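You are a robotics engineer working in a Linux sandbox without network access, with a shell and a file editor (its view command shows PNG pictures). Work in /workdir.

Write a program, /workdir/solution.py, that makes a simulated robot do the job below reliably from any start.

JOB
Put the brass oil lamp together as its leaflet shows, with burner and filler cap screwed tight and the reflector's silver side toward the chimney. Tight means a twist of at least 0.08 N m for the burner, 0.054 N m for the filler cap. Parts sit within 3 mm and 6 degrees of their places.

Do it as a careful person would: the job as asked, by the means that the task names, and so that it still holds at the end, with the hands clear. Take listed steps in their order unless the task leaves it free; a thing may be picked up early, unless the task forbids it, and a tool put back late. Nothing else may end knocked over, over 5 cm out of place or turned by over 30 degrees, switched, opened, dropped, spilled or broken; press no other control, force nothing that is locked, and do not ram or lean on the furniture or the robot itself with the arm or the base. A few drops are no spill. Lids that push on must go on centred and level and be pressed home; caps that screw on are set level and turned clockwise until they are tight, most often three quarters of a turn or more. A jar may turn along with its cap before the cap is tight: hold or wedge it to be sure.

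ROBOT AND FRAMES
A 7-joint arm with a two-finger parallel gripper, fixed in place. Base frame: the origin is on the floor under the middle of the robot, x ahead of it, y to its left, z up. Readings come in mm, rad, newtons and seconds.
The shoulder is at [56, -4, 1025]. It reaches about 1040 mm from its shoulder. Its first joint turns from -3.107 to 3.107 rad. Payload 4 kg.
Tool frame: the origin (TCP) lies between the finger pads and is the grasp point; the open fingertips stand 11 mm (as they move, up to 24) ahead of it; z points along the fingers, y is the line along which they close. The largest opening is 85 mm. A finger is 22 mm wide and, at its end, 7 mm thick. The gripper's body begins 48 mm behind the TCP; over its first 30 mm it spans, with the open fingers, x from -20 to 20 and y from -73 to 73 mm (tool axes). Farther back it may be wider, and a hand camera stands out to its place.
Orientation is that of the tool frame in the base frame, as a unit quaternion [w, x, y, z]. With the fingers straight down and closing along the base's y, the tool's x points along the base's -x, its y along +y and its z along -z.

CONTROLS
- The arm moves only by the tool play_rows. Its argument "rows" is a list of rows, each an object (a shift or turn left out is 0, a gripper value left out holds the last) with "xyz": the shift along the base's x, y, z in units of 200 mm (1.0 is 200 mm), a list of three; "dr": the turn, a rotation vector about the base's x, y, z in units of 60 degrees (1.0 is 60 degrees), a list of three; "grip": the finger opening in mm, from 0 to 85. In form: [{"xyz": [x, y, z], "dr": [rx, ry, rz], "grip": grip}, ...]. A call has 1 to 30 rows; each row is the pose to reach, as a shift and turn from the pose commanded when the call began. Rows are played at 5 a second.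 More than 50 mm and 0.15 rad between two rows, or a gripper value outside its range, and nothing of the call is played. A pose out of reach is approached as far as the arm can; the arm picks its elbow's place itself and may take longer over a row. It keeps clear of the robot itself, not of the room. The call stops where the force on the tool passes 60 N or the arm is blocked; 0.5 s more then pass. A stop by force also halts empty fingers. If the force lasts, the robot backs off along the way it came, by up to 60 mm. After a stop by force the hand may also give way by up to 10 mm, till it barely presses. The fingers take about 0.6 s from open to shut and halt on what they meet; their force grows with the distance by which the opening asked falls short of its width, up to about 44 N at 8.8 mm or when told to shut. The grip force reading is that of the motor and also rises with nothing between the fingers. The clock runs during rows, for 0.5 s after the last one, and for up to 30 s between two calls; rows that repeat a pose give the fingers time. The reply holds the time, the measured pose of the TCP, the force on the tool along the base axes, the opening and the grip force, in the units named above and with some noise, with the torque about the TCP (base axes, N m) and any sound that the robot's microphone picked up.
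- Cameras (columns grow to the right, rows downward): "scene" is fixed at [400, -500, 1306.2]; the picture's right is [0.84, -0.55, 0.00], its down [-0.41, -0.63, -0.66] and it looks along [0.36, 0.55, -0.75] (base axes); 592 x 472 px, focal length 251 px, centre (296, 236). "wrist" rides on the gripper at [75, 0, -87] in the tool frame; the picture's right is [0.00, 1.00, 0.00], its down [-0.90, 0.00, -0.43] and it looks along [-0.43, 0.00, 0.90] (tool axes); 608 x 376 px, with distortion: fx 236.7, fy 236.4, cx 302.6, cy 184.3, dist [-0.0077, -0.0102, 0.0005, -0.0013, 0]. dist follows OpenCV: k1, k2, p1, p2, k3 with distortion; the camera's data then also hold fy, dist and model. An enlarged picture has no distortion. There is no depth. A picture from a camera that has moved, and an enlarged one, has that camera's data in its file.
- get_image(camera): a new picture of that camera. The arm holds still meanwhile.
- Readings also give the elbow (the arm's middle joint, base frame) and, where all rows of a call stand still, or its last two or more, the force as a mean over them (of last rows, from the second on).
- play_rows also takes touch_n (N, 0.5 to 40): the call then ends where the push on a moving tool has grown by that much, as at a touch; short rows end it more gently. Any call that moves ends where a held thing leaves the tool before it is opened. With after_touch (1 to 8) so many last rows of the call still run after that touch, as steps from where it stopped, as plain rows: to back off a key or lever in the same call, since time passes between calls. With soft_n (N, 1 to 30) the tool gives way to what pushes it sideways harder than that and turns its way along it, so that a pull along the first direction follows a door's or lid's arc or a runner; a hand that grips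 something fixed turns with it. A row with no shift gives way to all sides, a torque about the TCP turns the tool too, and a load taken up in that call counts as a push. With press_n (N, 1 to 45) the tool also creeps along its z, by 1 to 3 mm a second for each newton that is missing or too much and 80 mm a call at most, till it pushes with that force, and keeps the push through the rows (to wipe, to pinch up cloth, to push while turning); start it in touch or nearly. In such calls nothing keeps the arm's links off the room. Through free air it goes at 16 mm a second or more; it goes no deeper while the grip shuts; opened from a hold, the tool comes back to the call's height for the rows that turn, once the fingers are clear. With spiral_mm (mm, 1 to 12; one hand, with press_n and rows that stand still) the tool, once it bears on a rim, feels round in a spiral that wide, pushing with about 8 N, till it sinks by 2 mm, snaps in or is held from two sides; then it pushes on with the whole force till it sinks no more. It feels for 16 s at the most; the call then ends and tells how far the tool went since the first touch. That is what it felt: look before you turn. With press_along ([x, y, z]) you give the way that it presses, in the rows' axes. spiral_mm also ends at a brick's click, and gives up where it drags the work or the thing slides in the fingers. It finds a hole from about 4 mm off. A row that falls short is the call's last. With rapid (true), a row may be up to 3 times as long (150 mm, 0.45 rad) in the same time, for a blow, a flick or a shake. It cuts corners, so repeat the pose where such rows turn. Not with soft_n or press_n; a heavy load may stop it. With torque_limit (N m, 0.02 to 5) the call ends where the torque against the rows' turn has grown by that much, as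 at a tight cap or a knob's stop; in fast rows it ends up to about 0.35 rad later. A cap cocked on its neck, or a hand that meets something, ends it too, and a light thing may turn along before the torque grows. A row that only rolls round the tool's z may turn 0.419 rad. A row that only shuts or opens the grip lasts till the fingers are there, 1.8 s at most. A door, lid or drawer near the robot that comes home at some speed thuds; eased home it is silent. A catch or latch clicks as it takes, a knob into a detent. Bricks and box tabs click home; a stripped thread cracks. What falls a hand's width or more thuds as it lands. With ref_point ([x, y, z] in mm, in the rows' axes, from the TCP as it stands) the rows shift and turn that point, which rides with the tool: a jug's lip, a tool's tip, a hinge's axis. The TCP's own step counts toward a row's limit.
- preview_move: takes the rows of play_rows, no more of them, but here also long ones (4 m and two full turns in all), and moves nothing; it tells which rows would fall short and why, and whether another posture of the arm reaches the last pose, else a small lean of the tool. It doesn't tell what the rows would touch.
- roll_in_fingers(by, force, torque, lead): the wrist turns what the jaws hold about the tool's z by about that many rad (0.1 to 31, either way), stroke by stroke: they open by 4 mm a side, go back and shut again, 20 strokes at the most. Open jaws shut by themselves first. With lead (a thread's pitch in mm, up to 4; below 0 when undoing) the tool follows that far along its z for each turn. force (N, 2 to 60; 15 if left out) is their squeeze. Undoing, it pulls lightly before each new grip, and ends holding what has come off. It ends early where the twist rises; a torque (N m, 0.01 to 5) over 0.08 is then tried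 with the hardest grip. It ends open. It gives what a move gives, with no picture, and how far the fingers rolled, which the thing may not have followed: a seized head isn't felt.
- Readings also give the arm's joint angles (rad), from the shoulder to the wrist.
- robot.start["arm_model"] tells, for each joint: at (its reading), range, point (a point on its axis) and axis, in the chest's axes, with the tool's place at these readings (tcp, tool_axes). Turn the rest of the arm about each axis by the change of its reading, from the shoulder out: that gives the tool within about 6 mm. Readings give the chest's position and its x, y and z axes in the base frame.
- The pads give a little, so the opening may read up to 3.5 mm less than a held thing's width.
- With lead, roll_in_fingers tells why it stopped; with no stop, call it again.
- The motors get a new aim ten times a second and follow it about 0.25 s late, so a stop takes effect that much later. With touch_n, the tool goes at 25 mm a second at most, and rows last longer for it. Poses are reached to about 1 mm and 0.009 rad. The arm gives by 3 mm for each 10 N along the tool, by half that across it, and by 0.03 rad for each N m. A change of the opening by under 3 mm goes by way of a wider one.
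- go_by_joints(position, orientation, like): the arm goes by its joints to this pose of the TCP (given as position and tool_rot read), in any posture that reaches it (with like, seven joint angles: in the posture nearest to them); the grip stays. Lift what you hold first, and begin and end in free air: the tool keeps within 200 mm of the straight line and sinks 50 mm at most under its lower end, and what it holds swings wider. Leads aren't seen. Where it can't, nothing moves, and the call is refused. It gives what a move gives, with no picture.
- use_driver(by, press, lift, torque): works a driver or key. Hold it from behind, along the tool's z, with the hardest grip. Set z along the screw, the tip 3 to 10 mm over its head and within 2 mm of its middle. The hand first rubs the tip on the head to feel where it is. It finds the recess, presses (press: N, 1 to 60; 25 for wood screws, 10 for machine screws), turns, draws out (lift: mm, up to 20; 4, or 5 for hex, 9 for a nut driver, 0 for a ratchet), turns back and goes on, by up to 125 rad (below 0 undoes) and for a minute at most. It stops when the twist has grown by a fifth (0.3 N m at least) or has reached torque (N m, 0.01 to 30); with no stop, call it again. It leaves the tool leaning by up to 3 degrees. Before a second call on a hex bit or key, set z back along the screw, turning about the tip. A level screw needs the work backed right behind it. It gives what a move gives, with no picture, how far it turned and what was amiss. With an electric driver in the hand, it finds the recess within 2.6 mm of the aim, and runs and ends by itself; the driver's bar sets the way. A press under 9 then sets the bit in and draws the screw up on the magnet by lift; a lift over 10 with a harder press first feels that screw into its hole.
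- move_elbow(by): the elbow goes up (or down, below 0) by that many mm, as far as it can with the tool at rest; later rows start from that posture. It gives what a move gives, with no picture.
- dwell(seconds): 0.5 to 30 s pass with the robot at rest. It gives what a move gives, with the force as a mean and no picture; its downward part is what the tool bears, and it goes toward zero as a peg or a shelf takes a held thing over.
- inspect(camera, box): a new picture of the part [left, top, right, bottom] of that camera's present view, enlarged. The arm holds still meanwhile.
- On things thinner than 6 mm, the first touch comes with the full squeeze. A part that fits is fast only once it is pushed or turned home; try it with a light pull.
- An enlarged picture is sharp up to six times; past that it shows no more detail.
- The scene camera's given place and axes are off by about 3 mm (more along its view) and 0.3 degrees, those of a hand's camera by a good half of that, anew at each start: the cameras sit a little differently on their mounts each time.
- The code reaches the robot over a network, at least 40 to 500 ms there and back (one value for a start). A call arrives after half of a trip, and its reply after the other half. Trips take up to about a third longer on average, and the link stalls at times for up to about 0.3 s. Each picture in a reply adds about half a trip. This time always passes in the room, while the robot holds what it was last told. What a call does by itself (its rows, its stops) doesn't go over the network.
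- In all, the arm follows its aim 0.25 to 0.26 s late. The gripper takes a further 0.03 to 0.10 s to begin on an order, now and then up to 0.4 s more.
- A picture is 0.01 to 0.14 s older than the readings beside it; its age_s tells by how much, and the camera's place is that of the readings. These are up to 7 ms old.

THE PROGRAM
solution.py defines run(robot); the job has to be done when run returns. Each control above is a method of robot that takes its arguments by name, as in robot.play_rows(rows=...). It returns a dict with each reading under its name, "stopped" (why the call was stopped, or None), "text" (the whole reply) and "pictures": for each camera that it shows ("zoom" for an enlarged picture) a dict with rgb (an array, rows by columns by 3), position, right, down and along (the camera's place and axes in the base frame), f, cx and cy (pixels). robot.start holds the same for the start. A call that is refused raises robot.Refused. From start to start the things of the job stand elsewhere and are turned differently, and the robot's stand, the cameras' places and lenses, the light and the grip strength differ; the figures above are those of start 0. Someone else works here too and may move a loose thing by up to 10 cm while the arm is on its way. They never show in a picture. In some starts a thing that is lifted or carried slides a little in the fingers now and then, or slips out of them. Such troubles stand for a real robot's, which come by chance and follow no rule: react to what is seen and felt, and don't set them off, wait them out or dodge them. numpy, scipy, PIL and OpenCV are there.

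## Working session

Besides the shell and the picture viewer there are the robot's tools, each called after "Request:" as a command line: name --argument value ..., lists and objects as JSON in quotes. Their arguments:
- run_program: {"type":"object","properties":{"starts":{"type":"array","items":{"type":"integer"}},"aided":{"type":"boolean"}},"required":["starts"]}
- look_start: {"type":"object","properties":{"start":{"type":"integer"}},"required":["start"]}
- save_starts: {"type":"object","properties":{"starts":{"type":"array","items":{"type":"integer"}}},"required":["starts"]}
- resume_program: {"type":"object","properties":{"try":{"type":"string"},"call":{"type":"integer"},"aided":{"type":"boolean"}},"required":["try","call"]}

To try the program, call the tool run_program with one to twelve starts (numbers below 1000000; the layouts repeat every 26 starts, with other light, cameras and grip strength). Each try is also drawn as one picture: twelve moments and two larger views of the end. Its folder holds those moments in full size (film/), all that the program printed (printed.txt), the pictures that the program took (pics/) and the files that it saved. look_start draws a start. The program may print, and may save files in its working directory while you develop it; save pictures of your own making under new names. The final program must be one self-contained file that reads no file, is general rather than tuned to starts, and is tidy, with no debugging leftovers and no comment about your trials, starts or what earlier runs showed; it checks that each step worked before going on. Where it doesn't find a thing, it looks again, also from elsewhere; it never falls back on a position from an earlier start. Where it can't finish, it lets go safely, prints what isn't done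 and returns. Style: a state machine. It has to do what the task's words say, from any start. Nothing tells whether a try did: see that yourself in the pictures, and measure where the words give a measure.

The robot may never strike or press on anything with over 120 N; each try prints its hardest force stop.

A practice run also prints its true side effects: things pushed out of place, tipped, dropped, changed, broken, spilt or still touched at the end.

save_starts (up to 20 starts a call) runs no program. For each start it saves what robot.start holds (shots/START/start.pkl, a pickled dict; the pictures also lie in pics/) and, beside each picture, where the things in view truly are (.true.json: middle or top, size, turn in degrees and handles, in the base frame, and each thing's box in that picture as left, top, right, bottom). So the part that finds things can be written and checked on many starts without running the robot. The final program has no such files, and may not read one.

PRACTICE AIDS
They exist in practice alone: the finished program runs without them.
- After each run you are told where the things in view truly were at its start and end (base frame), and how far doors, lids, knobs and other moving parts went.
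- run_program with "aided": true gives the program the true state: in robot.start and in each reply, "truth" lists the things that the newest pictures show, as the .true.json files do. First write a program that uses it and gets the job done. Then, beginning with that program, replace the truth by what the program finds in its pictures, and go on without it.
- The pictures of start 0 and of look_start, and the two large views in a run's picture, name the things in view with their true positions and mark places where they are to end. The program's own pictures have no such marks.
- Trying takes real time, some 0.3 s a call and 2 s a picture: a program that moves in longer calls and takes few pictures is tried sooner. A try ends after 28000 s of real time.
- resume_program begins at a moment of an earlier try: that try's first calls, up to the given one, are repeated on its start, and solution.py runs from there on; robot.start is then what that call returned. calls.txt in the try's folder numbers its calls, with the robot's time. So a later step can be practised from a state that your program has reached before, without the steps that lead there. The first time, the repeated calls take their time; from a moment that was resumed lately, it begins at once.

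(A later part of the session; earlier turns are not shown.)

```bash
cd /workdir && cat src/p1_geom.py src/p2_plan.py src/p3_arm.py
```

```text
"""Assembles the oil lamp: filler cap, burner, wick, flame dome, reflector, chimney.

Lengths are in mm, angles in rad, poses are 4 x 4 matrices in the base frame.
A part's own frame has its origin in the middle of its foot and z along its axis.
"""
import copy
import enum
import itertools
from collections import namedtuple

import cv2
import numpy as np
from scipy import ndimage
from scipy.spatial.transform import Rotation

# ----------------------------------------------------------------------------- geometry

DEG = np.pi / 180
UP = np.array([0.0, 0.0, 1.0])


class Setback(Exception):
    """A step did not go as it should; the state machine decides what follows."""


def rot(x=0.0, y=0.0, z=0.0):
    return Rotation.from_rotvec([x, y, z]).as_matrix()


def turn_of(matrix):
    return Rotation.from_matrix(matrix).as_rotvec()


def pose(place=(0, 0, 0), turn=None):
    out = np.eye(4)
    out[:3, 3] = place
    if turn is not None:
        out[:3, :3] = turn
    return out


def inv(frame):
    return pose(-frame[:3, :3].T @ frame[:3, 3], frame[:3, :3].T)


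def apply(frame, points):
    return np.asarray(points, float) @ frame[:3, :3].T + frame[:3, 3]


def shifted(frame, shift):
    return pose(frame[:3, 3] + shift, frame[:3, :3])


def wrap(angle):
    return (angle + np.pi) % (2 * np.pi) - np.pi


def yaw_of(frame):
    return np.arctan2(-frame[0, 1], frame[1, 1])


def tilt_of(frame):
    return np.arccos(np.clip(frame[2, 2], -1, 1))


def toward(angle):
    return np.array([np.cos(angle), np.sin(angle), 0.0])


def hand_pose(place, heading, lean=0.0):
    """Tool pose with the camera on the side `heading` and the fingers leaning that way."""
    return pose(place, rot(z=heading) @ rot(y=-lean) @ np.diag([1.0, -1.0, -1.0]))


def heading_of(tool):
    return np.arctan2(tool[0, 1], -tool[1, 1])


def lean_of(tool):
    return np.arctan2(tool[:3, 2] @ toward(heading_of(tool)), -tool[2, 2])


def tips_ahead(opening):
    """How far the fingertips stand ahead of the TCP."""
    return float(np.interp(opening, [0, 12, 25, 40, 55, 70, 85], [24.1, 24.3, 23.8, 22.4, 19.9, 16.1, 11]))


# ----------------------------------------------------------------------------- the parts

FILLER = np.array([-40.0, -12.0, 0.0])
SOCKET = np.array([0.0, 47.0, 0.0])
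DISC_MIDDLE = np.array([0.0, -4.5, 75.0])

# Where a part's foot is while it stands in the parts block.
IN_BLOCK = {"burner": (0, -60.3, 13), "wick": (0, 5, 4), "reflector": (0, 60.4, 5)}

# Where each part's foot ends, in the frame of the lamp's base.
SEAT = {
    "cap": FILLER + [0, 0, 55.5],
    "burner": np.array([0.0, 0.0, 57.0]),
    "wick": np.array([0.0, 0.0, 68.0]),
    "dome": np.array([0.0, 0.0, 87.0]),
    "reflector": SOCKET + [0, 0, 57.0],
    "chimney": np.array([0.0, 0.0, 87.0]),
}
ORDER = list(SEAT)
THREADED = ("cap", "burner")
ROUND = ("cap", "burner", "wick", "dome", "chimney")

# How far above its seat a part first meets the lamp, and how far at most when it is home or on its thread.
RIM = {"cap": 10, "burner": 8.5, "wick": 34, "dome": 28, "reflector": 17, "chimney": 34}
HOME = {"cap": 7.0, "burner": 6.5, "wick": 1.6, "dome": 1.6, "reflector": 1.6, "chimney": 1.6}

# A part's width in the fingers, the openings to take it and to let it go, the fingertips' height above its foot.
Grip = namedtuple("Grip", "width wide loose tips")
GRIP = {
    "base": Grip(32.2, 44, 42, 59.5),
    "cap": Grip(24.3, 42, 32, 4),
    "burner": Grip(54, 72, 64, 22),
    "wick": Grip(10.5, 28, 22, 35.5),
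    "dome": Grip(36.6, 54, 48, 15.5),
    "reflector": Grip(6, 28, 26, 81),
    "chimney": Grip(36.5, 56, 52, 128),
}


def grip_point(name, higher=0.0):
    """The point of a part that lies between the fingertips."""
    return np.array([0.0, DISC_MIDDLE[1] * (name == "reflector"), GRIP[name].tips + higher])


def drum(radius, bottom, top, at=(0, 0, 0)):
    return pose(np.add(at, [0, 0, (bottom + top) / 2])), np.array([radius, (top - bottom) / 2])


def brick(width, depth, bottom, top, at=(0, 0, 0)):
    return pose(np.add(at, [0, 0, (bottom + top) / 2])), np.array([width, depth, top - bottom]) / 2


# Solids for keeping clear: a pose and the half sizes of a cylinder (two) or a box (three).
SOLIDS = {
    "base": [drum(60, 0, 50), drum(42, 50, 55), drum(15.7, 50, 66), drum(7.5, 50, 64, FILLER),
             brick(21, 11.4, 50, 74, SOCKET)],
    "cap": [drum(12.4, 0, 15)],
    "burner": [drum(16, 0, 12), drum(20, 12, 24), drum(27, 24, 45)],
    "wick": [drum(5.5, 0, 47)],
    "dome": [drum(18.3, 0, 34)],
    "chimney": [drum(24, 0, 20), drum(29, 20, 70), drum(24, 70, 90), drum(18.3, 90, 165)],
    "reflector": [(pose(DISC_MIDDLE, rot(x=np.pi / 2)), np.array([42.0, 3.0])), brick(16, 3, 0, 75)],
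    "block": [brick(80, 180, 0, 22)],
}


# ----------------------------------------------------------------------------- keeping clear

def skin(frame, half, spacing):
    """Points on the surface of a solid."""
    def span(h):
        return np.linspace(-h, h, int(np.ceil(2 * h / spacing)) + 1)

    if len(half) == 3:
        grid = np.stack(np.meshgrid(*map(span, half)), -1).reshape(-1, 3)
        return apply(frame, grid[(np.abs(grid) > half - 1e-6).any(1)])
    points = []
    for radius in np.arange(half[0], 0, -spacing):
        angles = np.linspace(0, 2 * np.pi, max(6, int(2 * np.pi * radius / spacing)), endpoint=False)
        for z in span(half[1]) if radius == half[0] else (-half[1], half[1]):
            points += [(radius * np.cos(a), radius * np.sin(a), z) for a in angles]
    return apply(frame, points)


def distance_to(frame, half, points):
    """Distance from points to a solid, below zero inside it."""
    local = (points - frame[:3, 3]) @ frame[:3, :3]
    if len(half) == 2:
        local = np.stack([np.hypot(local[..., 0], local[..., 1]), local[..., 2]], -1)
    beyond = np.abs(local) - half
    return np.sqrt((np.maximum(beyond, 0) ** 2).sum(-1)) + np.minimum(beyond.max(-1), 0)


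def span_box(x0, x1, y0, y1, z0, z1):
    low, high = np.array([x0, y0, z0], float), np.array([x1, y1, z1], float)
    return pose((low + high) / 2), np.abs(high - low) / 2


def link_box(start, end, width, thickness):
    """A finger link between two (y, z) points of the tool frame."""
    step = np.subtract(end, start)
    middle = np.add(start, end) / 2
    turn = rot(x=np.arctan2(step[1], step[0]))
    return pose([0, *middle], turn), np.array([width, np.hypot(*step) + thickness, thickness]) / 2


def finger_solids(opening):
    tip, inner = tips_ahead(opening), opening / 2
    knuckle = np.interp(opening, [0, 25, 55, 85], [57, 61, 64, 63]), -np.interp(opening, [0, 25, 55, 85], [63, 69, 78, 87])
    solids = []
    for side in (-1, 1):
        solids += [span_box(-11, 11, side * inner, side * (inner + 7), tip - 38, tip),
                   span_box(-8, 8, side * (inner + 7), side * (inner + 13), tip - 44, tip - 6),
                   link_box((side * (inner + 7), tip - 44), (side * (inner + 26), tip - 51), 30, 13),
                   link_box((side * (inner + 26), tip - 51), (side * knuckle[0], knuckle[1]), 28, 13),
                   link_box((side * (inner + 7), tip - 44), (side * 13, -78), 39, 13)]
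    return solids


HAND_BODY = [span_box(-16, 16, -26, 26, -66, -48), span_box(-16, 16, -42, 42, -103, -66),
             drum(38, -150, -103), drum(47, -260, -150), span_box(-56, -33, -15, 15, -121, -82),
             span_box(60, 96, -15, 15, -118, -82), span_box(35, 70, -6, 6, -128, -104),
             span_box(35, 80, -48, 48, -172, -134)]
BODY_POINTS = np.vstack([skin(*solid, 16) for solid in HAND_BODY])
PART_POINTS = {name: np.vstack([skin(*solid, 10) for solid in solids]) for name, solids in SOLIDS.items()}


def hand_points(*openings):
    return np.vstack([BODY_POINTS] + [skin(*solid, 12) for gap in openings for solid in finger_solids(gap)])


class Reach:
    """What the arm can reach with its elbow up."""

    def __init__(self, start):
        model = start["arm_model"]
        joints = np.array(model["point"]) + start["chest position"]
        self.shoulder = np.array([*joints[0, :2], joints[1, 2]])
        self.upper = np.linalg.norm(joints[3] - joints[1])
        self.fore = np.linalg.norm(joints[5] - joints[3])
        self.hand = np.linalg.norm(np.add(model["tcp"], start["chest position"]) - joints[5])

    def bearing(self, place):
        return np.arctan2(place[1] - self.shoulder[1], place[0] - self.shoulder[0])

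    def joints(self, tool):
        wrist = tool[:3, 3] - self.hand * tool[:3, 2] - self.shoulder
        cosine = (wrist @ wrist - self.upper ** 2 - self.fore ** 2) / (2 * self.upper * self.fore)
        elbow = np.arccos(np.clip(cosine, -1, 1))
        swing = np.arctan2(wrist[1], wrist[0])
        lift = (np.arctan2(np.hypot(*wrist[:2]), wrist[2])
                - np.arctan2(self.fore * np.sin(elbow), self.upper + self.fore * np.cos(elbow)))
        rest = (rot(z=swing) @ rot(y=lift + elbow)).T @ tool[:3, :3] @ np.diag([-1.0, -1.0, 1.0])
        return np.array([swing, lift, 0.0, elbow, -np.arctan2(rest[1, 2], rest[0, 2]),
                         np.arccos(np.clip(rest[2, 2], -1, 1)), -np.arctan2(rest[2, 1], -rest[2, 0])])

    def allows(self, tool, spare=0.0):
        q = self.joints(tool)
        return (q[1] > 0.1 + spare / 2 and 0.3 + spare < q[3] < 2.4 and abs(q[4]) < 2.0
                and 0.15 < q[5] < 1.95 - spare / 2 and abs(q[6]) < 2.85)


class World:
    """The table and the things on it, as last seen."""

    def __init__(self):
        self.table = 740.0
        self.map = None
        self.poses = {}
        self.on_lamp = {}

    def put(self, name, frame):
        self.poses[name] = frame
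        if name == "base":
            self.poses.update({part: frame @ own for part, own in self.on_lamp.items()})

    def seat(self, name):
        return self.poses["base"] @ pose(SEAT[name])

    def lamp(self):
        return ("base", *self.on_lamp)

    def solids(self, without=()):
        return [(frame @ own, half) for name, frame in self.poses.items()
                if name not in without for own, half in SOLIDS[name]]

    def clearance(self, tools, points, without=(), table=False, clutter=False):
        """Least distance from points that ride with the tool to anything else, 60 at most."""
        least, solids = 60.0, self.solids(without)
        for tool in tools:
            cloud = apply(tool, points)
            low, high = cloud.min(0), cloud.max(0)
            if table:
                least = min(least, low[2] - self.table)
            if clutter and self.map:
                least = min(least, self.map.distance(cloud - self.table * UP))
            for frame, half in solids:
                centre, size = frame[:3, 3], np.linalg.norm(half)
                if np.linalg.norm(np.clip(centre, low, high) - centre) < size + least:
                    least = min(least, distance_to(frame, half, cloud).min())
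            if least < -5:
                break
        return least


# ----------------------------------------------------------------------------- the arm

CAMERA_IN_TOOL = np.array([75.0, 0.0, -87.0])


class Arm:
    """Moves the tool and keeps the newest readings."""

    def __init__(self, robot, world):
        self.robot, self.world = robot, world
        self.reach = Reach(robot.start)
        self.opening = 85.0
        self.held = None
        self.in_hand = None
        self.note(robot.start)

    def note(self, reply):
        self.reply = reply
        w, x, y, z = reply["tool_rot"]
        self.tool = pose(reply["position"], Rotation.from_quat([x, y, z, w]).as_matrix())
        self.gap = reply["finger_gap"]
        if self.held:
            self.world.put(self.held, self.tool @ self.in_hand)
        return reply

    @property
    def place(self):
        return self.tool[:3, 3].copy()

    @property
    def roll(self):
        return self.coordinates(self.tool, near=self.reply["joint angles"][6])[3]

    def play(self, steps, **options):
        """Plays (shift, turn) steps; returns why the call was stopped, if it was."""
        rows = [{"xyz": (np.asarray(shift) / 200).tolist(), "dr": (np.asarray(turn) / (60 * DEG)).tolist(),
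                 "grip": float(self.opening)} for shift, turn in steps]
        reply = self.note(self.robot.play_rows(rows=rows, **options))
        if self.held and (self.gap < GRIP[self.held].width - 4.5 or "left the" in (reply["stopped"] or "")):
            name, self.held = self.held, None
            raise Setback(f"the {name} slipped out of the fingers")
        if "out of reach" in reply["text"]:
            return "out of reach"
        return reply["stopped"]

    def shift(self, shift, turn=(0, 0, 0), step=25.0, turn_step=0.1, rest=1, **options):
        """A straight move from the commanded pose."""
        shift, turn = np.array(shift, float), np.array(turn, float)
        count = int(max(1, np.ceil(np.linalg.norm(shift) / step), np.ceil(np.linalg.norm(turn) / turn_step)))
        for first in range(0, count, 28):
            rows = min(28, count - first)
            steps = [(shift * k / count, turn * k / count) for k in range(1, rows + 1)]
            stop = self.play(steps + steps[-1:] * (rest if first + rows == count else 0), **options)
            if stop:
                return stop
        return None

    def follow(self, tools):
        """Passes through closely spaced poses in free air."""
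        for first in range(0, len(tools), 22):
            steps = [(tool[:3, 3] - self.place, turn_of(tool[:3, :3] @ self.tool[:3, :3].T))
                     for tool in tools[first:first + 22]]
            stop = self.play(steps + steps[-1:])
            if stop:
                raise Setback(f"the way was not free ({stop[:60]})")

    def go_straight(self, goal, **options):
        return self.shift(goal[:3, 3] - self.place, turn_of(goal[:3, :3] @ self.tool[:3, :3].T), **options)

    def feel_to(self, goal):
        """A slow straight move that must not touch anything."""
        stop = self.go_straight(goal, step=4, touch_n=5)
        if stop:
            raise Setback(f"the way was not free ({stop[:60]})")

    def settle(self, goal, point=(0, 0, 0), within=0.45, tries=5):
        """Corrects small errors until a point of the tool is level with where the goal has it."""
        for _ in range(tries):
            error = apply(goal, point) - apply(self.tool, point)
            turn = turn_of(goal[:3, :3] @ self.tool[:3, :3].T)
            if np.hypot(*error[:2]) < within and abs(error[2]) < 1.2 and np.linalg.norm(turn) < 0.012:
                return
            if np.linalg.norm(self.reply["contact_force"]) > 8:
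                raise Setback("the hand bears on something")
            self.shift(error - np.cross(turn, self.tool[:3, :3] @ point), turn)

    def unwind(self, goal):
        """Goes by the joints to a pose high over the table, ending with the elbow up."""
        x, y, z, w = Rotation.from_matrix(goal[:3, :3]).as_quat()
        self.note(self.robot.go_by_joints(position=goal[:3, 3].tolist(), orientation=[w, x, y, z],
                                          like=self.reach.joints(goal).tolist()))

    def set_opening(self, opening):
        self.opening = opening
        self.play([((0, 0, 0), (0, 0, 0))] * 2)

    def grasp(self, name):
        self.set_opening(0.0)
        if abs(self.gap - GRIP[name].width) > 4:
            raise Setback(f"the fingers shut to {self.gap:.0f} mm on the {name}")

    def let_go(self, opening):
        self.held = None
        self.set_opening(max(opening, self.gap + 6) if self.opening == 0 else opening)

    # Free moves are straight in place, lean and roll, the heading counted from the arm's bearing.

    def coordinates(self, tool, near=0.0):
        roll = heading_of(tool) - self.reach.bearing(tool[:3, 3])
        return np.array([*tool[:3, 3], near + wrap(roll - near), lean_of(tool)])

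    def tool_at(self, coordinates):
        return hand_pose(coordinates[:3], coordinates[3] + self.reach.bearing(coordinates), coordinates[4])

    def leg(self, start, end, step=30.0, eased=True):
        change = end - start
        count = int(np.ceil(max(np.linalg.norm(change[:3]) / step,
                                (abs(change[3]) + abs(change[4]) + np.linalg.norm(change[:2]) / 500) / 0.13, 1)))
        marks = np.arange(1, count + 1, dtype=float)
        if eased and count > 1:
            marks = np.r_[0.25, np.linspace(0.8, count - 0.8, count), count - 0.25, count]
        return [self.tool_at(start + change * mark / count) for mark in marks]

    def points(self):
        cloud = hand_points(self.gap if self.held else self.opening)
        return np.vstack([cloud, apply(self.in_hand, PART_POINTS[self.held])]) if self.held else cloud

    def drawn_in(self, coordinates):
        """The same pose, moved toward the shoulder as far as is needed to reach it."""
        for pull in range(0, 200, 10):
            nearer = coordinates - np.r_[pull * toward(self.reach.bearing(coordinates)), 0, 0]
            if self.reach.allows(self.tool_at(nearer), 0.03 if pull else 0):
                return nearer
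        return coordinates

    def within_reach(self, tool):
        return self.tool_at(self.drawn_in(self.coordinates(tool)))

    def routes(self, start, end, lowest):
        """Ways that rise, cross and sink, the low and short ones first."""
        across = np.cross(UP, end[:3] - start[:3])
        across = np.r_[across / max(np.linalg.norm(across), 1e-6), 0, 0]
        options = itertools.product((0, 15, 35, 60, 90, 125, 165, 210, 260), (0, -60, 60, -120, 120))
        for rise, aside in sorted(options, key=lambda option: option[0] + 0.4 * abs(option[1])):
            height = max(min(start[2], self.world.table + 260), end[2], lowest) + rise
            first, last = (np.r_[c[:2], height, c[3:]] for c in (start, end))
            vias = [first, (first + last) / 2 + aside * across, last] if aside else [first, last]
            yield [start] + [self.drawn_in(via) for via in vias] + [end]

    def detours(self, start, end, lowest):
        """Ways through two scattered poses, for where no plain route is free."""
        chance = np.random.default_rng(0)
        for spread in np.linspace(0.2, 1.3, 300):
            height = max(end[2], lowest) + spread * chance.uniform(0, 220)
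            vias = [np.r_[c[:2], height, c[3:]] + spread * chance.integers(2) * chance.normal(0, [60, 60, 30, 0.4, 0.2])
                    for c in (start, end)]
            yield [start] + [self.drawn_in(via) for via in vias] + [end]

    def travel(self, goal, margin=22.0):
        """Goes to a pose round or over the things on the table; an empty hand passes over them all."""
        start, end = self.coordinates(self.tool, near=self.roll), self.coordinates(goal)
        far = np.linalg.norm((end - start)[:2]) > 70
        lowest = self.world.table + 215 if far and not self.held else 0
        cloud, without = self.points(), (self.held,)

        def room(tools):
            return self.world.clearance(tools, cloud, without, table=True, clutter=True)

        at_start, at_end = room([self.tool]), room([goal])
        for wanted, ways in itertools.product((margin, margin / 3), (self.routes, self.detours)):
            for route in ways(start, end, lowest):
                needs = [min(wanted, at_start - 1.5)] + [wanted] * (len(route) - 3) + [min(wanted, at_end - 1.5)]
                legs = [(a, b, need) for a, b, need in zip(route, route[1:], needs) if np.abs(b - a) @ [1, 1, 1, 99, 99] > 1]
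                if all(self.reach.allows(tool, -0.1) or abs(a[3]) > 2.6 for a, b, _ in legs for tool in self.leg(a, b, 40, False)) and all(
                        room(self.leg(a, b, 14, False)) >= need for a, b, need in legs[::-1]):
                    for a, b, _ in legs:
                        self.follow(self.leg(a, b, 24 if self.held else 36))
                    return
        raise Setback("there is no clear way")
```

```bash
cd /workdir && cat src/p4_sight.py src/p5_find.py
```

```text
# ----------------------------------------------------------------------------- shapes as a camera sees them

def unit(vectors):
    return vectors / np.maximum(np.linalg.norm(vectors, axis=-1, keepdims=True), 1e-9)


def marks(length, spacing):
    """Evenly spread fractions of a line."""
    count = max(1, int(round(length / spacing)))
    return (np.arange(count) + 0.5) / count


class Lathe:
    """A turned shape: its outer (radius, height) from the foot up, and the circles that show as rims."""

    def __init__(self, profile, rims=(), frame=np.eye(4)):
        self.profile, self.rims, self.frame = np.array(profile, float), list(rims), frame

    def edges(self, eye, spacing):
        """Points on the rims and on the outline seen from `eye`, with the edge's direction there."""
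        steps = np.diff(np.vstack([[0, self.profile[0, 1]], self.profile, [0, self.profile[-1, 1]]]), axis=0)
        facing = unit(np.c_[steps[:, 1], -steps[:, 0]])
        away, bearing = np.hypot(*eye[:2]), np.arctan2(eye[1], eye[0])
        points, tangents = [], []
        corners = [tuple(corner) for corner in self.profile]
        for k, (radius, z) in enumerate(corners + [rim for rim in self.rims if rim not in corners]):
            angles = 2 * np.pi * marks(2 * np.pi * radius, spacing)
            angles = angles[np.abs(np.sin(angles - bearing)) * away < 0.93 * np.hypot(away, eye[2] - z)]
            if (radius, z) not in self.rims:
                below, above = facing[k:k + 2] @ [away * np.cos(angles - bearing) - radius, 0 * angles + eye[2] - z]
                angles = angles[below * above < 0]
            points.append(np.c_[radius * np.cos(angles), radius * np.sin(angles), 0 * angles + z])
            tangents.append(np.c_[-np.sin(angles), np.cos(angles), 0 * angles])
        for (radius, z), step, (outward, upward) in zip(self.profile, steps[1:-1], facing[1:-1]):
            cosine = (radius * outward - upward * (eye[2] - z)) / max(outward * away, 1e-9)
            for angle in bearing + np.arccos(cosine) * np.array([-1, 1]) if abs(cosine) < 1 else ():
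                line = step[0] * toward(angle) + step[1] * UP
                along = marks(np.linalg.norm(np.cross(line, unit(eye - z * UP))), spacing)[:, None]
                points.append(radius * toward(angle) + z * UP + along * line)
                tangents.append(line + 0 * along)
        return np.vstack(points), np.vstack(tangents)

    def contains(self, points):
        radius = np.interp(points[..., 2], self.profile[:, 1], self.profile[:, 0], left=0, right=0)
        return (np.hypot(points[..., 0], points[..., 1]) < radius - 0.3) & (points[..., 2] < self.profile[-1, 1] - 0.2)


class Slab:
    """A box, or with no height a rectangle drawn on a face."""

    def __init__(self, frame, half):
        self.frame, self.half = frame, half

    def edges(self, eye, spacing):
        points, tangents = [], []
        for axis in np.flatnonzero(self.half):
            line = np.eye(3)[axis]
            along = (2 * marks(2 * self.half[axis], spacing)[:, None] - 1) * (self.half[axis] - 0.4)
            for signs in {tuple(np.insert(pair, axis, 0) * (self.half > 0)) for pair in itertools.product((-1, 1), (-1, 1))}:
                if not self.half[2] or (signs * eye > self.half).any():
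                    points.append(signs * self.half + along * line)
                    tangents.append(line + 0 * along)
        return np.vstack(points), np.vstack(tangents)

    def contains(self, points):
        return (np.abs(points) < self.half - 0.3).all(-1)


def ring(radius, height, at=(0, 0, 0)):
    return Lathe([(radius, height)], [(radius, height)], pose(at))


SHAPES = {
    "base": [Lathe([(57, 0), (57, 5.4), (51.6, 11), (59.7, 17.3), (59.7, 44.1), (59.15, 46), (54, 50), (45, 53.5),
                    (30, 56), (16.1, 57.5), (16.1, 65.5)], [(12.25, 65.5)]),
             ring(6.1, 64.4, FILLER), Slab(*brick(21.4, 11.8, 54, 74, SOCKET)), Slab(*brick(13.2, 3.8, 74, 74, SOCKET))],
    "cap": [Lathe([(12.25, 0), (12.25, 12.4), (10.9, 15.1)], [(10.9, 15.1)])],
    "burner": [Lathe([(12, 0), (12, 9), (16, 9.01), (16, 12), (20, 17), (20, 22), (27, 26.7), (27, 44)],
                     [(27, 44), (25.5, 44), (9.05, 45), (6.85, 45)])],
    "wick": [Lathe([(4.6, 0), (5.55, 1), (5.55, 30.2), (5.3, 30.21), (5.3, 46), (4.5, 47.1)], [(5.4, 30.2), (4.5, 47.1)])],
    "dome": [Lathe([(18.55, 0), (18.55, 21.1), (16.95, 27), (13.25, 32), (9.4, 34)], [(7.75, 33.3), (9.4, 34)])],
    "chimney": [Lathe([(22.7, 0), (22.7, 16), (26.4, 28), (28.2, 40), (28, 52), (25.3, 66), (21.8, 82), (18.9, 98),
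                       (18.15, 125), (17.95, 165.4)], [(16.4, 165.4)])],
    "reflector": [Lathe([(6, 1.4), (20, 2.4), (32, 4.8), (42, 6.6), (42, 7.75)], [(42, 6.6), (42, 7.75)],
                        pose([0, 0, 75.4], rot(x=np.pi / 2))),
                  Slab(*brick(16.7, 2.65, 17, 76.3)), Slab(*brick(12, 2.65, 0, 17))],
    "block": [Slab(*brick(80, 180, 0, 22))],
}


def shapes_at(name, frame):
    shapes = [copy.copy(shape) for shape in SHAPES[name]]
    for shape in shapes:
        shape.frame = frame @ shape.frame
    return shapes


def outline(shapes, frame, eye, spacing):
    """The visible edge points of a thing, each with the direction across both the edge and the line of sight."""
    points, tangents = [], []
    for shape in shapes:
        own = frame @ shape.frame
        found, along = shape.edges(apply(inv(own), eye), spacing)
        points.append(apply(own, found))
        tangents.append(along @ own[:3, :3].T)
    points, tangents = np.vstack(points), np.vstack(tangents)
    sight = unit(eye - points)
    rays = points[:, None] + sight[:, None] * np.geomspace(1, 120, 40)[:, None]
    hidden = np.any([shape.contains(apply(inv(frame @ shape.frame), rays)).any(1) for shape in shapes], 0)
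    return points[~hidden], unit(np.cross(tangents, sight))[~hidden]


def screened(points, eye, solids):
    """Which points lie behind one of the solids."""
    hidden, sight = np.zeros(len(points), bool), unit(eye - points)
    for frame, half in solids:
        size = np.linalg.norm(half)
        nearest = ((frame[:3, 3] - points) * sight).sum(1)
        near = np.flatnonzero(~hidden & (np.linalg.norm(points + nearest[:, None] * sight - frame[:3, 3], axis=1) < size))
        if len(near):
            lengths = np.maximum(nearest[near, None] + np.linspace(-size, size, 30), 2)
            hidden[near] = (distance_to(frame, half, points[near, None] + lengths[..., None] * sight[near, None]) < 0).any(1)
    return hidden


# ----------------------------------------------------------------------------- pictures

FAINT_EDGE = 0.008


class Picture:
    """An undistorted picture from the hand's camera, with the solids that were in the way."""

    def __init__(self, data, tool, mount, screens=()):
        self.tool, self.mount, self.screens = tool, mount, list(screens)
        self.f, self.centre = float(data["f"]), np.array([data["cx"], data["cy"]], float)
        raw = np.asarray(data["rgb"], np.float32)
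        self.size = np.array(raw.shape[1::-1])
        self.rgb, self.tone = (cv2.GaussianBlur(layers, (0, 0), 0.8) for layers in (raw, np.log(raw + 20)))
        self.fields = {}

    @property
    def camera(self):
        return self.tool @ self.mount

    @property
    def eye(self):
        return self.camera[:3, 3]

    def past(self, solids):
        """The same picture, with more solids in the way."""
        other = copy.copy(self)
        other.screens = self.screens + list(solids)
        return other

    def project(self, points):
        """Pixels (whole numbers at their middles) and depths."""
        local = apply(inv(self.camera), points)
        depth = np.maximum(local[..., 2], 1e-3)
        return self.f * local[..., :2] / depth[..., None] + self.centre - 0.5, depth

    def shows(self, pixels, border=2):
        return ((pixels > border) & (pixels < self.size - 1 - border)).all(-1)

    def colours(self, points):
        pixels, _ = self.project(points)
        seen = self.shows(pixels)
        columns, rows = np.round(pixels[seen]).astype(int).T
        return self.rgb[rows, columns], seen

    def edges_of(self, shapes, frame, spacing):
        points, normals = outline(shapes, frame, self.eye, spacing)
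        free = ~screened(points, self.eye, self.screens)
        return points[free], normals[free]

    def field(self, blur):
        """Edge directions as doubled angles: length 1 on a clean edge, near 0 on grain or plain ground."""
        octave = int(np.clip(np.round(2 * np.log2(blur)), 0, 8))
        if octave not in self.fields:
            blur = 2 ** (octave / 2)
            tone = cv2.GaussianBlur(self.tone, (0, 0), 0.6 * blur)
            slope = (cv2.Sobel(tone, -1, 1, 0) + 1j * cv2.Sobel(tone, -1, 0, 1)) * blur / 8
            doubled = (slope ** 2).sum(-1) / ((np.abs(slope) ** 2).sum(-1) + FAINT_EDGE ** 2)
            self.fields[octave] = doubled.astype(np.complex64)
        return self.fields[octave]

    def edge_offsets(self, pixels, across, reach):
        """Distance in pixels to the best edge across each point, and that edge's strength."""
        steps = np.arange(-np.ceil(reach) - 1, np.ceil(reach) + 1.1, 0.5)
        along = across[:, ::-1] * [1, -1]
        strip = 0
        for aside in (-2, 0, 2):
            grid = ((pixels + aside * along)[:, None] + steps[:, None] * across[:, None]).astype(np.float32)
            strip = strip + cv2.remap(self.tone, grid[..., 0], grid[..., 1], cv2.INTER_CUBIC, borderMode=cv2.BORDER_REPLICATE) / 3
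        slope, steps = np.linalg.norm(strip[:, 2:] - strip[:, :-2], axis=-1), steps[1:-1]
        before, middle, after = slope[:, :-2], slope[:, 1:-1], slope[:, 2:]
        merit = np.where((middle >= before) & (middle > after), middle, 0) * np.exp(-(steps[1:-1] / reach) ** 2)
        best = np.arange(len(pixels)), merit.argmax(1)
        bend = np.minimum(before[best] - 2 * middle[best] + after[best], -1e-9)
        offsets = steps[1:-1][best[1]] + np.clip(0.25 * (before[best] - after[best]) / bend, -0.5, 0.5)
        return offsets, np.where(merit[best] > 0, middle[best], 0)


def agreement(shapes, frame, shifts, pictures, tolerance, spacing):
    """How well the pictures show a thing's edges (0 to 1) at each shift of its pose."""
    total, count, most = np.zeros(len(shifts)), np.zeros(len(shifts)), 1
    for picture in pictures:
        middle, depth = picture.project(frame[:3, 3])
        if not picture.shows(middle, -picture.f * (np.abs(shifts).max() + 90) / depth) or depth < 30:
            continue
        points, normals = picture.edges_of(shapes, frame, spacing)
        turn = picture.camera[:3, :3].astype(np.float32)
        local, moves = (points - picture.eye).astype(np.float32) @ turn, shifts.astype(np.float32) @ turn
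        scale = picture.f / np.maximum(local[:, 2] + moves[:, 2:], 1)
        columns, rows = ((local[:, k] + moves[:, k:k + 1]) * scale + np.float32(picture.centre[k]) for k in (0, 1))
        seen = (columns > 2) & (columns < picture.size[0] - 2) & (rows > 2) & (rows < picture.size[1] - 2)
        index = np.where(seen, rows.astype(np.int32) * picture.size[0] + columns.astype(np.int32), 0)
        across = normals @ turn
        wanted = np.exp(-2j * np.arctan2(across[:, 1], across[:, 0])).astype(np.complex64)
        total += ((picture.field(tolerance * picture.f / depth).take(index) * seen) @ wanted).real
        count += seen.sum(1)
        most = max(most, len(points))
    return total / (np.maximum(count, 0.7 * most) + 0.15 * most)


def residuals(shapes, frame, picture, reach, spacing):
    """Edge points with their normals, pixels per mm, offsets (pixels) and weights."""
    points, normals = picture.edges_of(shapes, frame, spacing)
    pixels, depth = picture.project(points)
    seen = picture.shows(pixels, 4)
    if seen.sum() < 5:
        return None
    points, normals, pixels, depth = points[seen], normals[seen], pixels[seen], depth[seen]
    across = (normals @ picture.camera[:3, :3])[:, :2]
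    gain = picture.f / depth / np.linalg.norm(across, axis=1)
    window = max(2.0, reach * np.median(gain))
    offsets, strength = picture.edge_offsets(pixels, unit(across), window)
    weights = strength ** 2 / (strength ** 2 + (2 * FAINT_EDGE) ** 2) / (1 + (offsets / (0.3 * window)) ** 2) ** 2
    return points, normals, gain, offsets, weights


def turned(frame, turn, about=(0, 0, 0)):
    """A pose turned by a rotation vector about one of its own points."""
    pivot = apply(frame, about)
    return pose(pivot, rot(*turn)) @ shifted(frame, -pivot)


def moved(frame, twist, axes=np.eye(3), about=(0, 0, 0)):
    """A pose after a small shift and turn, both given in `axes`."""
    return shifted(turned(frame, axes @ twist[3:], about), axes @ twist[:3])


def fit(shapes, frame, pictures, slack, axes=np.eye(3), spacing=1.5, reach=2.5, about=(0, 0, 0), mount_slack=(0,) * 6):
    """Draws a pose onto the edges in the pictures, as far as the slack of each shift and turn allows.

    With some mount_slack, the place of the camera on its mount is corrected along with it.
    """
    slack, gone = np.r_[slack, mount_slack], np.zeros(12)
    for window in reach * np.array([1, 1, 0.7, 0.5, 0.35, 0.25, 0.25]):
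        matrix, vector = np.eye(12), -gone
        for picture in pictures:
            found = residuals(shapes, frame, picture, window, spacing)
            if found:
                points, normals, gain, offsets, weights = found
                turn = picture.camera[:3, :3]
                rows = np.c_[normals @ axes, np.cross(points - apply(frame, about), normals) @ axes,
                             -normals @ turn, -np.cross(points - picture.eye, normals) @ turn] * gain[:, None] * slack
                matrix += rows.T @ (rows * weights[:, None])
                vector += rows.T @ (weights * offsets)
        step = np.linalg.solve(matrix, vector)
        gone += step
        frame = moved(frame, (step * slack)[:6], axes, about)
        if any(mount_slack):
            pictures[0].mount[:] = pictures[0].mount @ moved(np.eye(4), (step * slack)[6:])
    return frame


# ----------------------------------------------------------------------------- finding things

SPACING = {"base": 4.0, "block": 6.0, "cap": 1.5, "burner": 2.5, "wick": 1.2, "dome": 1.8, "reflector": 3.0, "chimney": 4.0}

# The likeness at which a thing is taken as found, and that at which no other way of resting is tried.
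LIKELY = {"base": 0.5, "block": 0.5, "cap": 0.52, "burner": 0.46, "wick": 0.45, "dome": 0.42, "reflector": 0.45, "chimney": 0.4}
SURE = {"base": 0.5, "block": 0.5, "cap": 0.66, "burner": 0.74, "wick": 0.55, "dome": 0.5, "reflector": 0.5, "chimney": 0.47}

# The tilts at which a thing can rest on the table: standing, and on its side.
STANDING = ("base", "block", "cap", "burner", "dome", "chimney")
LYING = {"cap": 90 * DEG, "burner": 60.7 * DEG, "wick": 90 * DEG, "dome": 90 * DEG, "chimney": 95.2 * DEG}


def grid(reach, step, axes=((1, 0, 0), (0, 1, 0))):
    line = np.arange(-round(reach / step), round(reach / step) + 1) * step
    return np.array(list(itertools.product(line, repeat=len(axes)))) @ np.array(axes, float)


def middle_of(name):
    return (PART_POINTS[name].min(0) + PART_POINTS[name].max(0)) / 2


def best_match(shapes, frames, shifts, pictures, tolerance, spacing, doubts=0.0):
    scores = np.array([agreement(shapes, frame, shifts, pictures, tolerance, spacing) for frame in frames])
    scores -= np.reshape(doubts, (-1, 1))
    which, shift = np.unravel_index(scores.argmax(), scores.shape)
    return shifted(frames[which], shifts[shift])


def is_brass(tint):
    return tint[..., 1] - tint[..., 2] > 0.55


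def is_dark_wood(tint):
    return (tint[..., 0] - tint[..., 1] > 0.12) & (tint[..., 1] < -0.25) & ~is_brass(tint)


def is_grey(tint):
    return np.ptp(tint, axis=-1) < 0.3


def is_green(tint):
    return (tint[..., 1] - tint[..., 0] > 0.04) & (tint[..., 1] < -0.3)


def is_table(tint):
    return (np.abs(np.diff(tint)) < [0.07, 0.14]).all(-1) & (np.abs(tint[..., 1] + 0.15) < 0.45)


COLOUR = {"base": is_brass, "cap": is_brass, "burner": is_brass, "block": is_dark_wood, "dome": is_grey, "chimney": is_grey}


def tint_of(rgb, ground):
    """Colours as logarithms, relative to the table's."""
    return np.log((rgb + 4) / (ground + 4))


def share(test, points, pictures, ground):
    """The share of the points in view whose colour passes a test."""
    passed = np.concatenate([test(tint_of(picture.colours(points[~screened(points, picture.eye, picture.screens)])[0], ground))
                             for picture in pictures])
    return passed.mean() if len(passed) else 0.0


def sides_agree(frame, pictures, ground):
    """The share of the reflector's disc that looks green from behind and not green from the front."""
    disc, shares = apply(frame, DISC_MIDDLE + grid(21, 7, [(1, 0, 0), (0, 0, 1)])), []
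    for picture in pictures:
        behind = unit(picture.eye - disc.mean(0)) @ frame[:3, 1]
        if abs(behind) > 0.12 and picture.shows(picture.project(disc)[0]).all():
            green = share(is_green, disc, [picture], ground)
            shares.append(green if behind > 0 else 1 - green)
    return np.mean(shares) if shares else 1.0


def edge_likeness(name, shapes, frame, pictures):
    return agreement(shapes, frame, np.zeros((1, 3)), pictures, 0.6, SPACING[name] / 2)[0]


def likeness(name, shapes, frame, pictures, ground):
    """How well edges and colour bear out a pose, from 0 to 1."""
    score = edge_likeness(name, shapes, frame, pictures)
    if name in COLOUR:
        inner = middle_of(name) + 0.7 * (PART_POINTS[name] - middle_of(name))
        score *= min(1.0, share(COLOUR[name], apply(frame, inner), pictures, ground) / 0.6)
    if name == "reflector":
        score *= min(1.0, sides_agree(frame, pictures, ground) / 0.6)
    return score


def refine(name, shapes, frame, pictures, reach, swing=8 * DEG):
    """The pose of a resting thing, from a guess that is up to `reach` and `swing` off."""
    symmetric = name in ROUND and abs(frame[2, 2]) > 0.98
    yaws = [0] if symmetric else np.linspace(-swing, swing, 2 * int(np.ceil(swing / (3 * DEG))) + 1)
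    step = max(1.0, reach / 12)
    frames = [turned(frame, yaw * UP, middle_of(name)) for yaw in yaws]
    frame = best_match(shapes, frames, grid(reach, step), pictures, step, SPACING[name], 0.2 * np.abs(yaws))
    lying = abs(frame[2, 2]) < 0.98
    slack = [2, 2, 0.2 * lying, 0.02 * (name == "reflector"), 0.02 * lying, 0 if symmetric else 0.05]
    return fit(shapes, frame, pictures, slack, rot(z=yaw_of(frame)), SPACING[name] / 2, 1.5 * step)


def refine_propped(name, frame, pictures):
    """The pose of a round part that leans on something, from a rough guess."""
    shapes, middle = SHAPES[name], middle_of(name)
    frames = [turned(frame, frame[:3, :3] @ turn, middle) for turn in grid(8 * DEG, 4 * DEG)]
    frame = best_match(shapes, frames, grid(4, 1.4, np.eye(3)), pictures, 1.0, SPACING[name])
    frame = fit(shapes, frame, pictures, [2, 2, 2, 0.05, 0.05, 0], frame[:3, :3], SPACING[name] / 2, 2.0, middle)
    return pose(frame[:3, 3], rot(z=np.arctan2(frame[1, 2], frame[0, 2])) @ rot(y=tilt_of(frame)))


def resting(name, tilt, yaw, table):
    """The pose of a thing that rests on the table at some tilt."""
    lowest = min(z * np.cos(tilt) - radius * np.sin(tilt) for radius, z in SHAPES[name][0].profile) if tilt else 0
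    return pose([0, 0, table - lowest], rot(z=yaw) @ rot(y=tilt))


def of_its_colour(name, points, pictures, ground):
    """Which points have the thing's colour in a fair part of the pictures that show them."""
    passed, shown = np.zeros((2, len(points)))
    spread = 32 if name == "base" else 5
    for picture, aside in itertools.product(pictures, grid(spread, spread) if name in COLOUR else ()):
        colours, seen = picture.colours(points + aside)
        passed[seen] += COLOUR[name](tint_of(colours, ground))
        shown += seen
    return passed >= 0.35 * shown


def hunt(name, rests, places, pictures, ground):
    """Yields likely poses of a thing, the best first: one of `rests`, moved to one of the places."""
    middles = np.c_[places, np.full(len(places), np.mean([apply(rest, middle_of(name))[2] for rest in rests]))]
    places = places[of_its_colour(name, middles, pictures, ground)]
    patches, patch_of = np.unique(np.round(places / 100) * 100, axis=0, return_inverse=True)
    scores = np.zeros((len(rests), len(places)))
    rests = [shifted(rest, apply(rest, middle_of(name)) * [-1, -1, 0]) for rest in rests]
    for (k, patch), (j, rest) in itertools.product(enumerate(patches), enumerate(rests)):
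        chosen = patch_of.ravel() == k
        shifts = np.pad(places[chosen] - patch, ((0, 0), (0, 1)))
        scores[j, chosen] = agreement(SHAPES[name][:1], shifted(rest, [*patch, 0]), shifts, pictures, 2.0, 1.5 * SPACING[name])
    best = scores.max(0)
    while len(best) and best.max() > 0.15:
        k = best.argmax()
        yield shifted(rests[scores[:, k].argmax()], [*places[k], 0])
        best[np.linalg.norm(places - places[k], axis=1) < 10] = 0


class TableMap:
    """The table from above: its colour, its outline, and what covers it besides the lamp's parts."""

    LOW, HIGH, CELL = np.array([300.0, -640.0]), np.array([920.0, 380.0]), 3.0
    CLUTTER_HEIGHT = 26.0
    COVERS = {"base": 30, "block": 15, "burner": 5, "cap": 3}

    def __init__(self, pictures, height):
        lines = [np.arange(low, high, self.CELL) for low, high in zip(self.LOW, self.HIGH)]
        self.points = np.stack(np.meshgrid(*lines, [height], indexing="ij"), -1)[:, :, 0]
        layers = [picture.colours(self.points) for picture in pictures]
        samples = np.vstack([colours for colours, _ in layers])[::17]
        trials = samples[::len(samples) // 60]
        like = max((np.abs(tint_of(samples, trial)).max(1) < 0.1 for trial in trials), key=np.sum)
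        self.colour = np.median(samples[like], 0)
        votes = np.zeros(self.points.shape[:2])
        for colours, seen in layers:
            votes[seen] += is_table(tint_of(colours, self.colour))
        self.bare = votes > 0.25 * sum(seen for _, seen in layers)
        patches, _ = ndimage.label(ndimage.binary_opening(self.bare, iterations=6))
        self.open = patches == np.bincount(patches[patches > 0], minlength=2).argmax()
        self.top = np.zeros(self.bare.shape, np.uint8)
        corners = cv2.boxPoints(cv2.minAreaRect(np.argwhere(self.open)[:, ::-1].astype(np.int32)))
        cv2.fillConvexPoly(self.top, corners.astype(np.int32), 1)
        before_leaflet = np.maximum.accumulate(self.open[::-1], axis=0)[::-1]
        self.top &= ndimage.grey_closing(before_leaflet, size=(1, 45))
        self.room = np.full(self.bare.shape, 100.0)

    def cells(self, points):
        cells = np.round((points[..., :2] - self.LOW) / self.CELL).astype(int)
        return tuple(np.clip(cells, 0, np.array(self.bare.shape) - 1).T)

    def holds(self, points):
        return self.top[self.cells(points)].mean() > 0.7

    def places(self, name, around=None):
        """Where a thing's middle may be: near a given place, or wherever enough of the table is covered."""
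        if around is not None:
            return self.points[(self.top > 0) & (np.linalg.norm((self.points - around)[..., :2], axis=-1) < 135), :2]
        covered = ndimage.distance_transform_edt(~self.open) * self.CELL
        return self.points[(self.top > 0) & (covered >= self.COVERS.get(name, 0)), :2]

    def free_spots(self, solids, near):
        """A few roomy places on the table, well inside its edge and not far from a given place."""
        spots, inside = self.points[::10, ::10].reshape(-1, 3), ndimage.distance_transform_edt(np.pad(self.top, 1))[1:-1, 1:-1]
        room = np.min([distance_to(frame, half, spots + 20 * UP) for frame, half in solids]
                      + [self.room[self.cells(spots)], inside[self.cells(spots)] * self.CELL - 20], 0)
        merit = np.minimum(room, 90) - 0.1 * np.linalg.norm(spots - near, axis=1) - 0.2 * np.abs(np.hypot(*spots[:, :2].T) - 580)
        return spots[np.argsort(-merit)[:12]]

    def mark_clutter(self, solids):
        covered = (self.top > 0) & ~self.bare
        for height, (frame, half) in itertools.product((5, 25), solids):
            covered[covered] = distance_to(frame, half, self.points[covered] + height * UP) > 9
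        covered = ndimage.binary_opening(covered, iterations=4)
        if covered.any():
            self.room = ndimage.distance_transform_edt(~ndimage.binary_dilation(covered)) * self.CELL

    def distance(self, cloud):
        """Least distance to the clutter from points whose heights count from the table."""
        return np.hypot(self.room[self.cells(cloud)], np.maximum(cloud[:, 2] - self.CLUTTER_HEIGHT, 0)).min()
```

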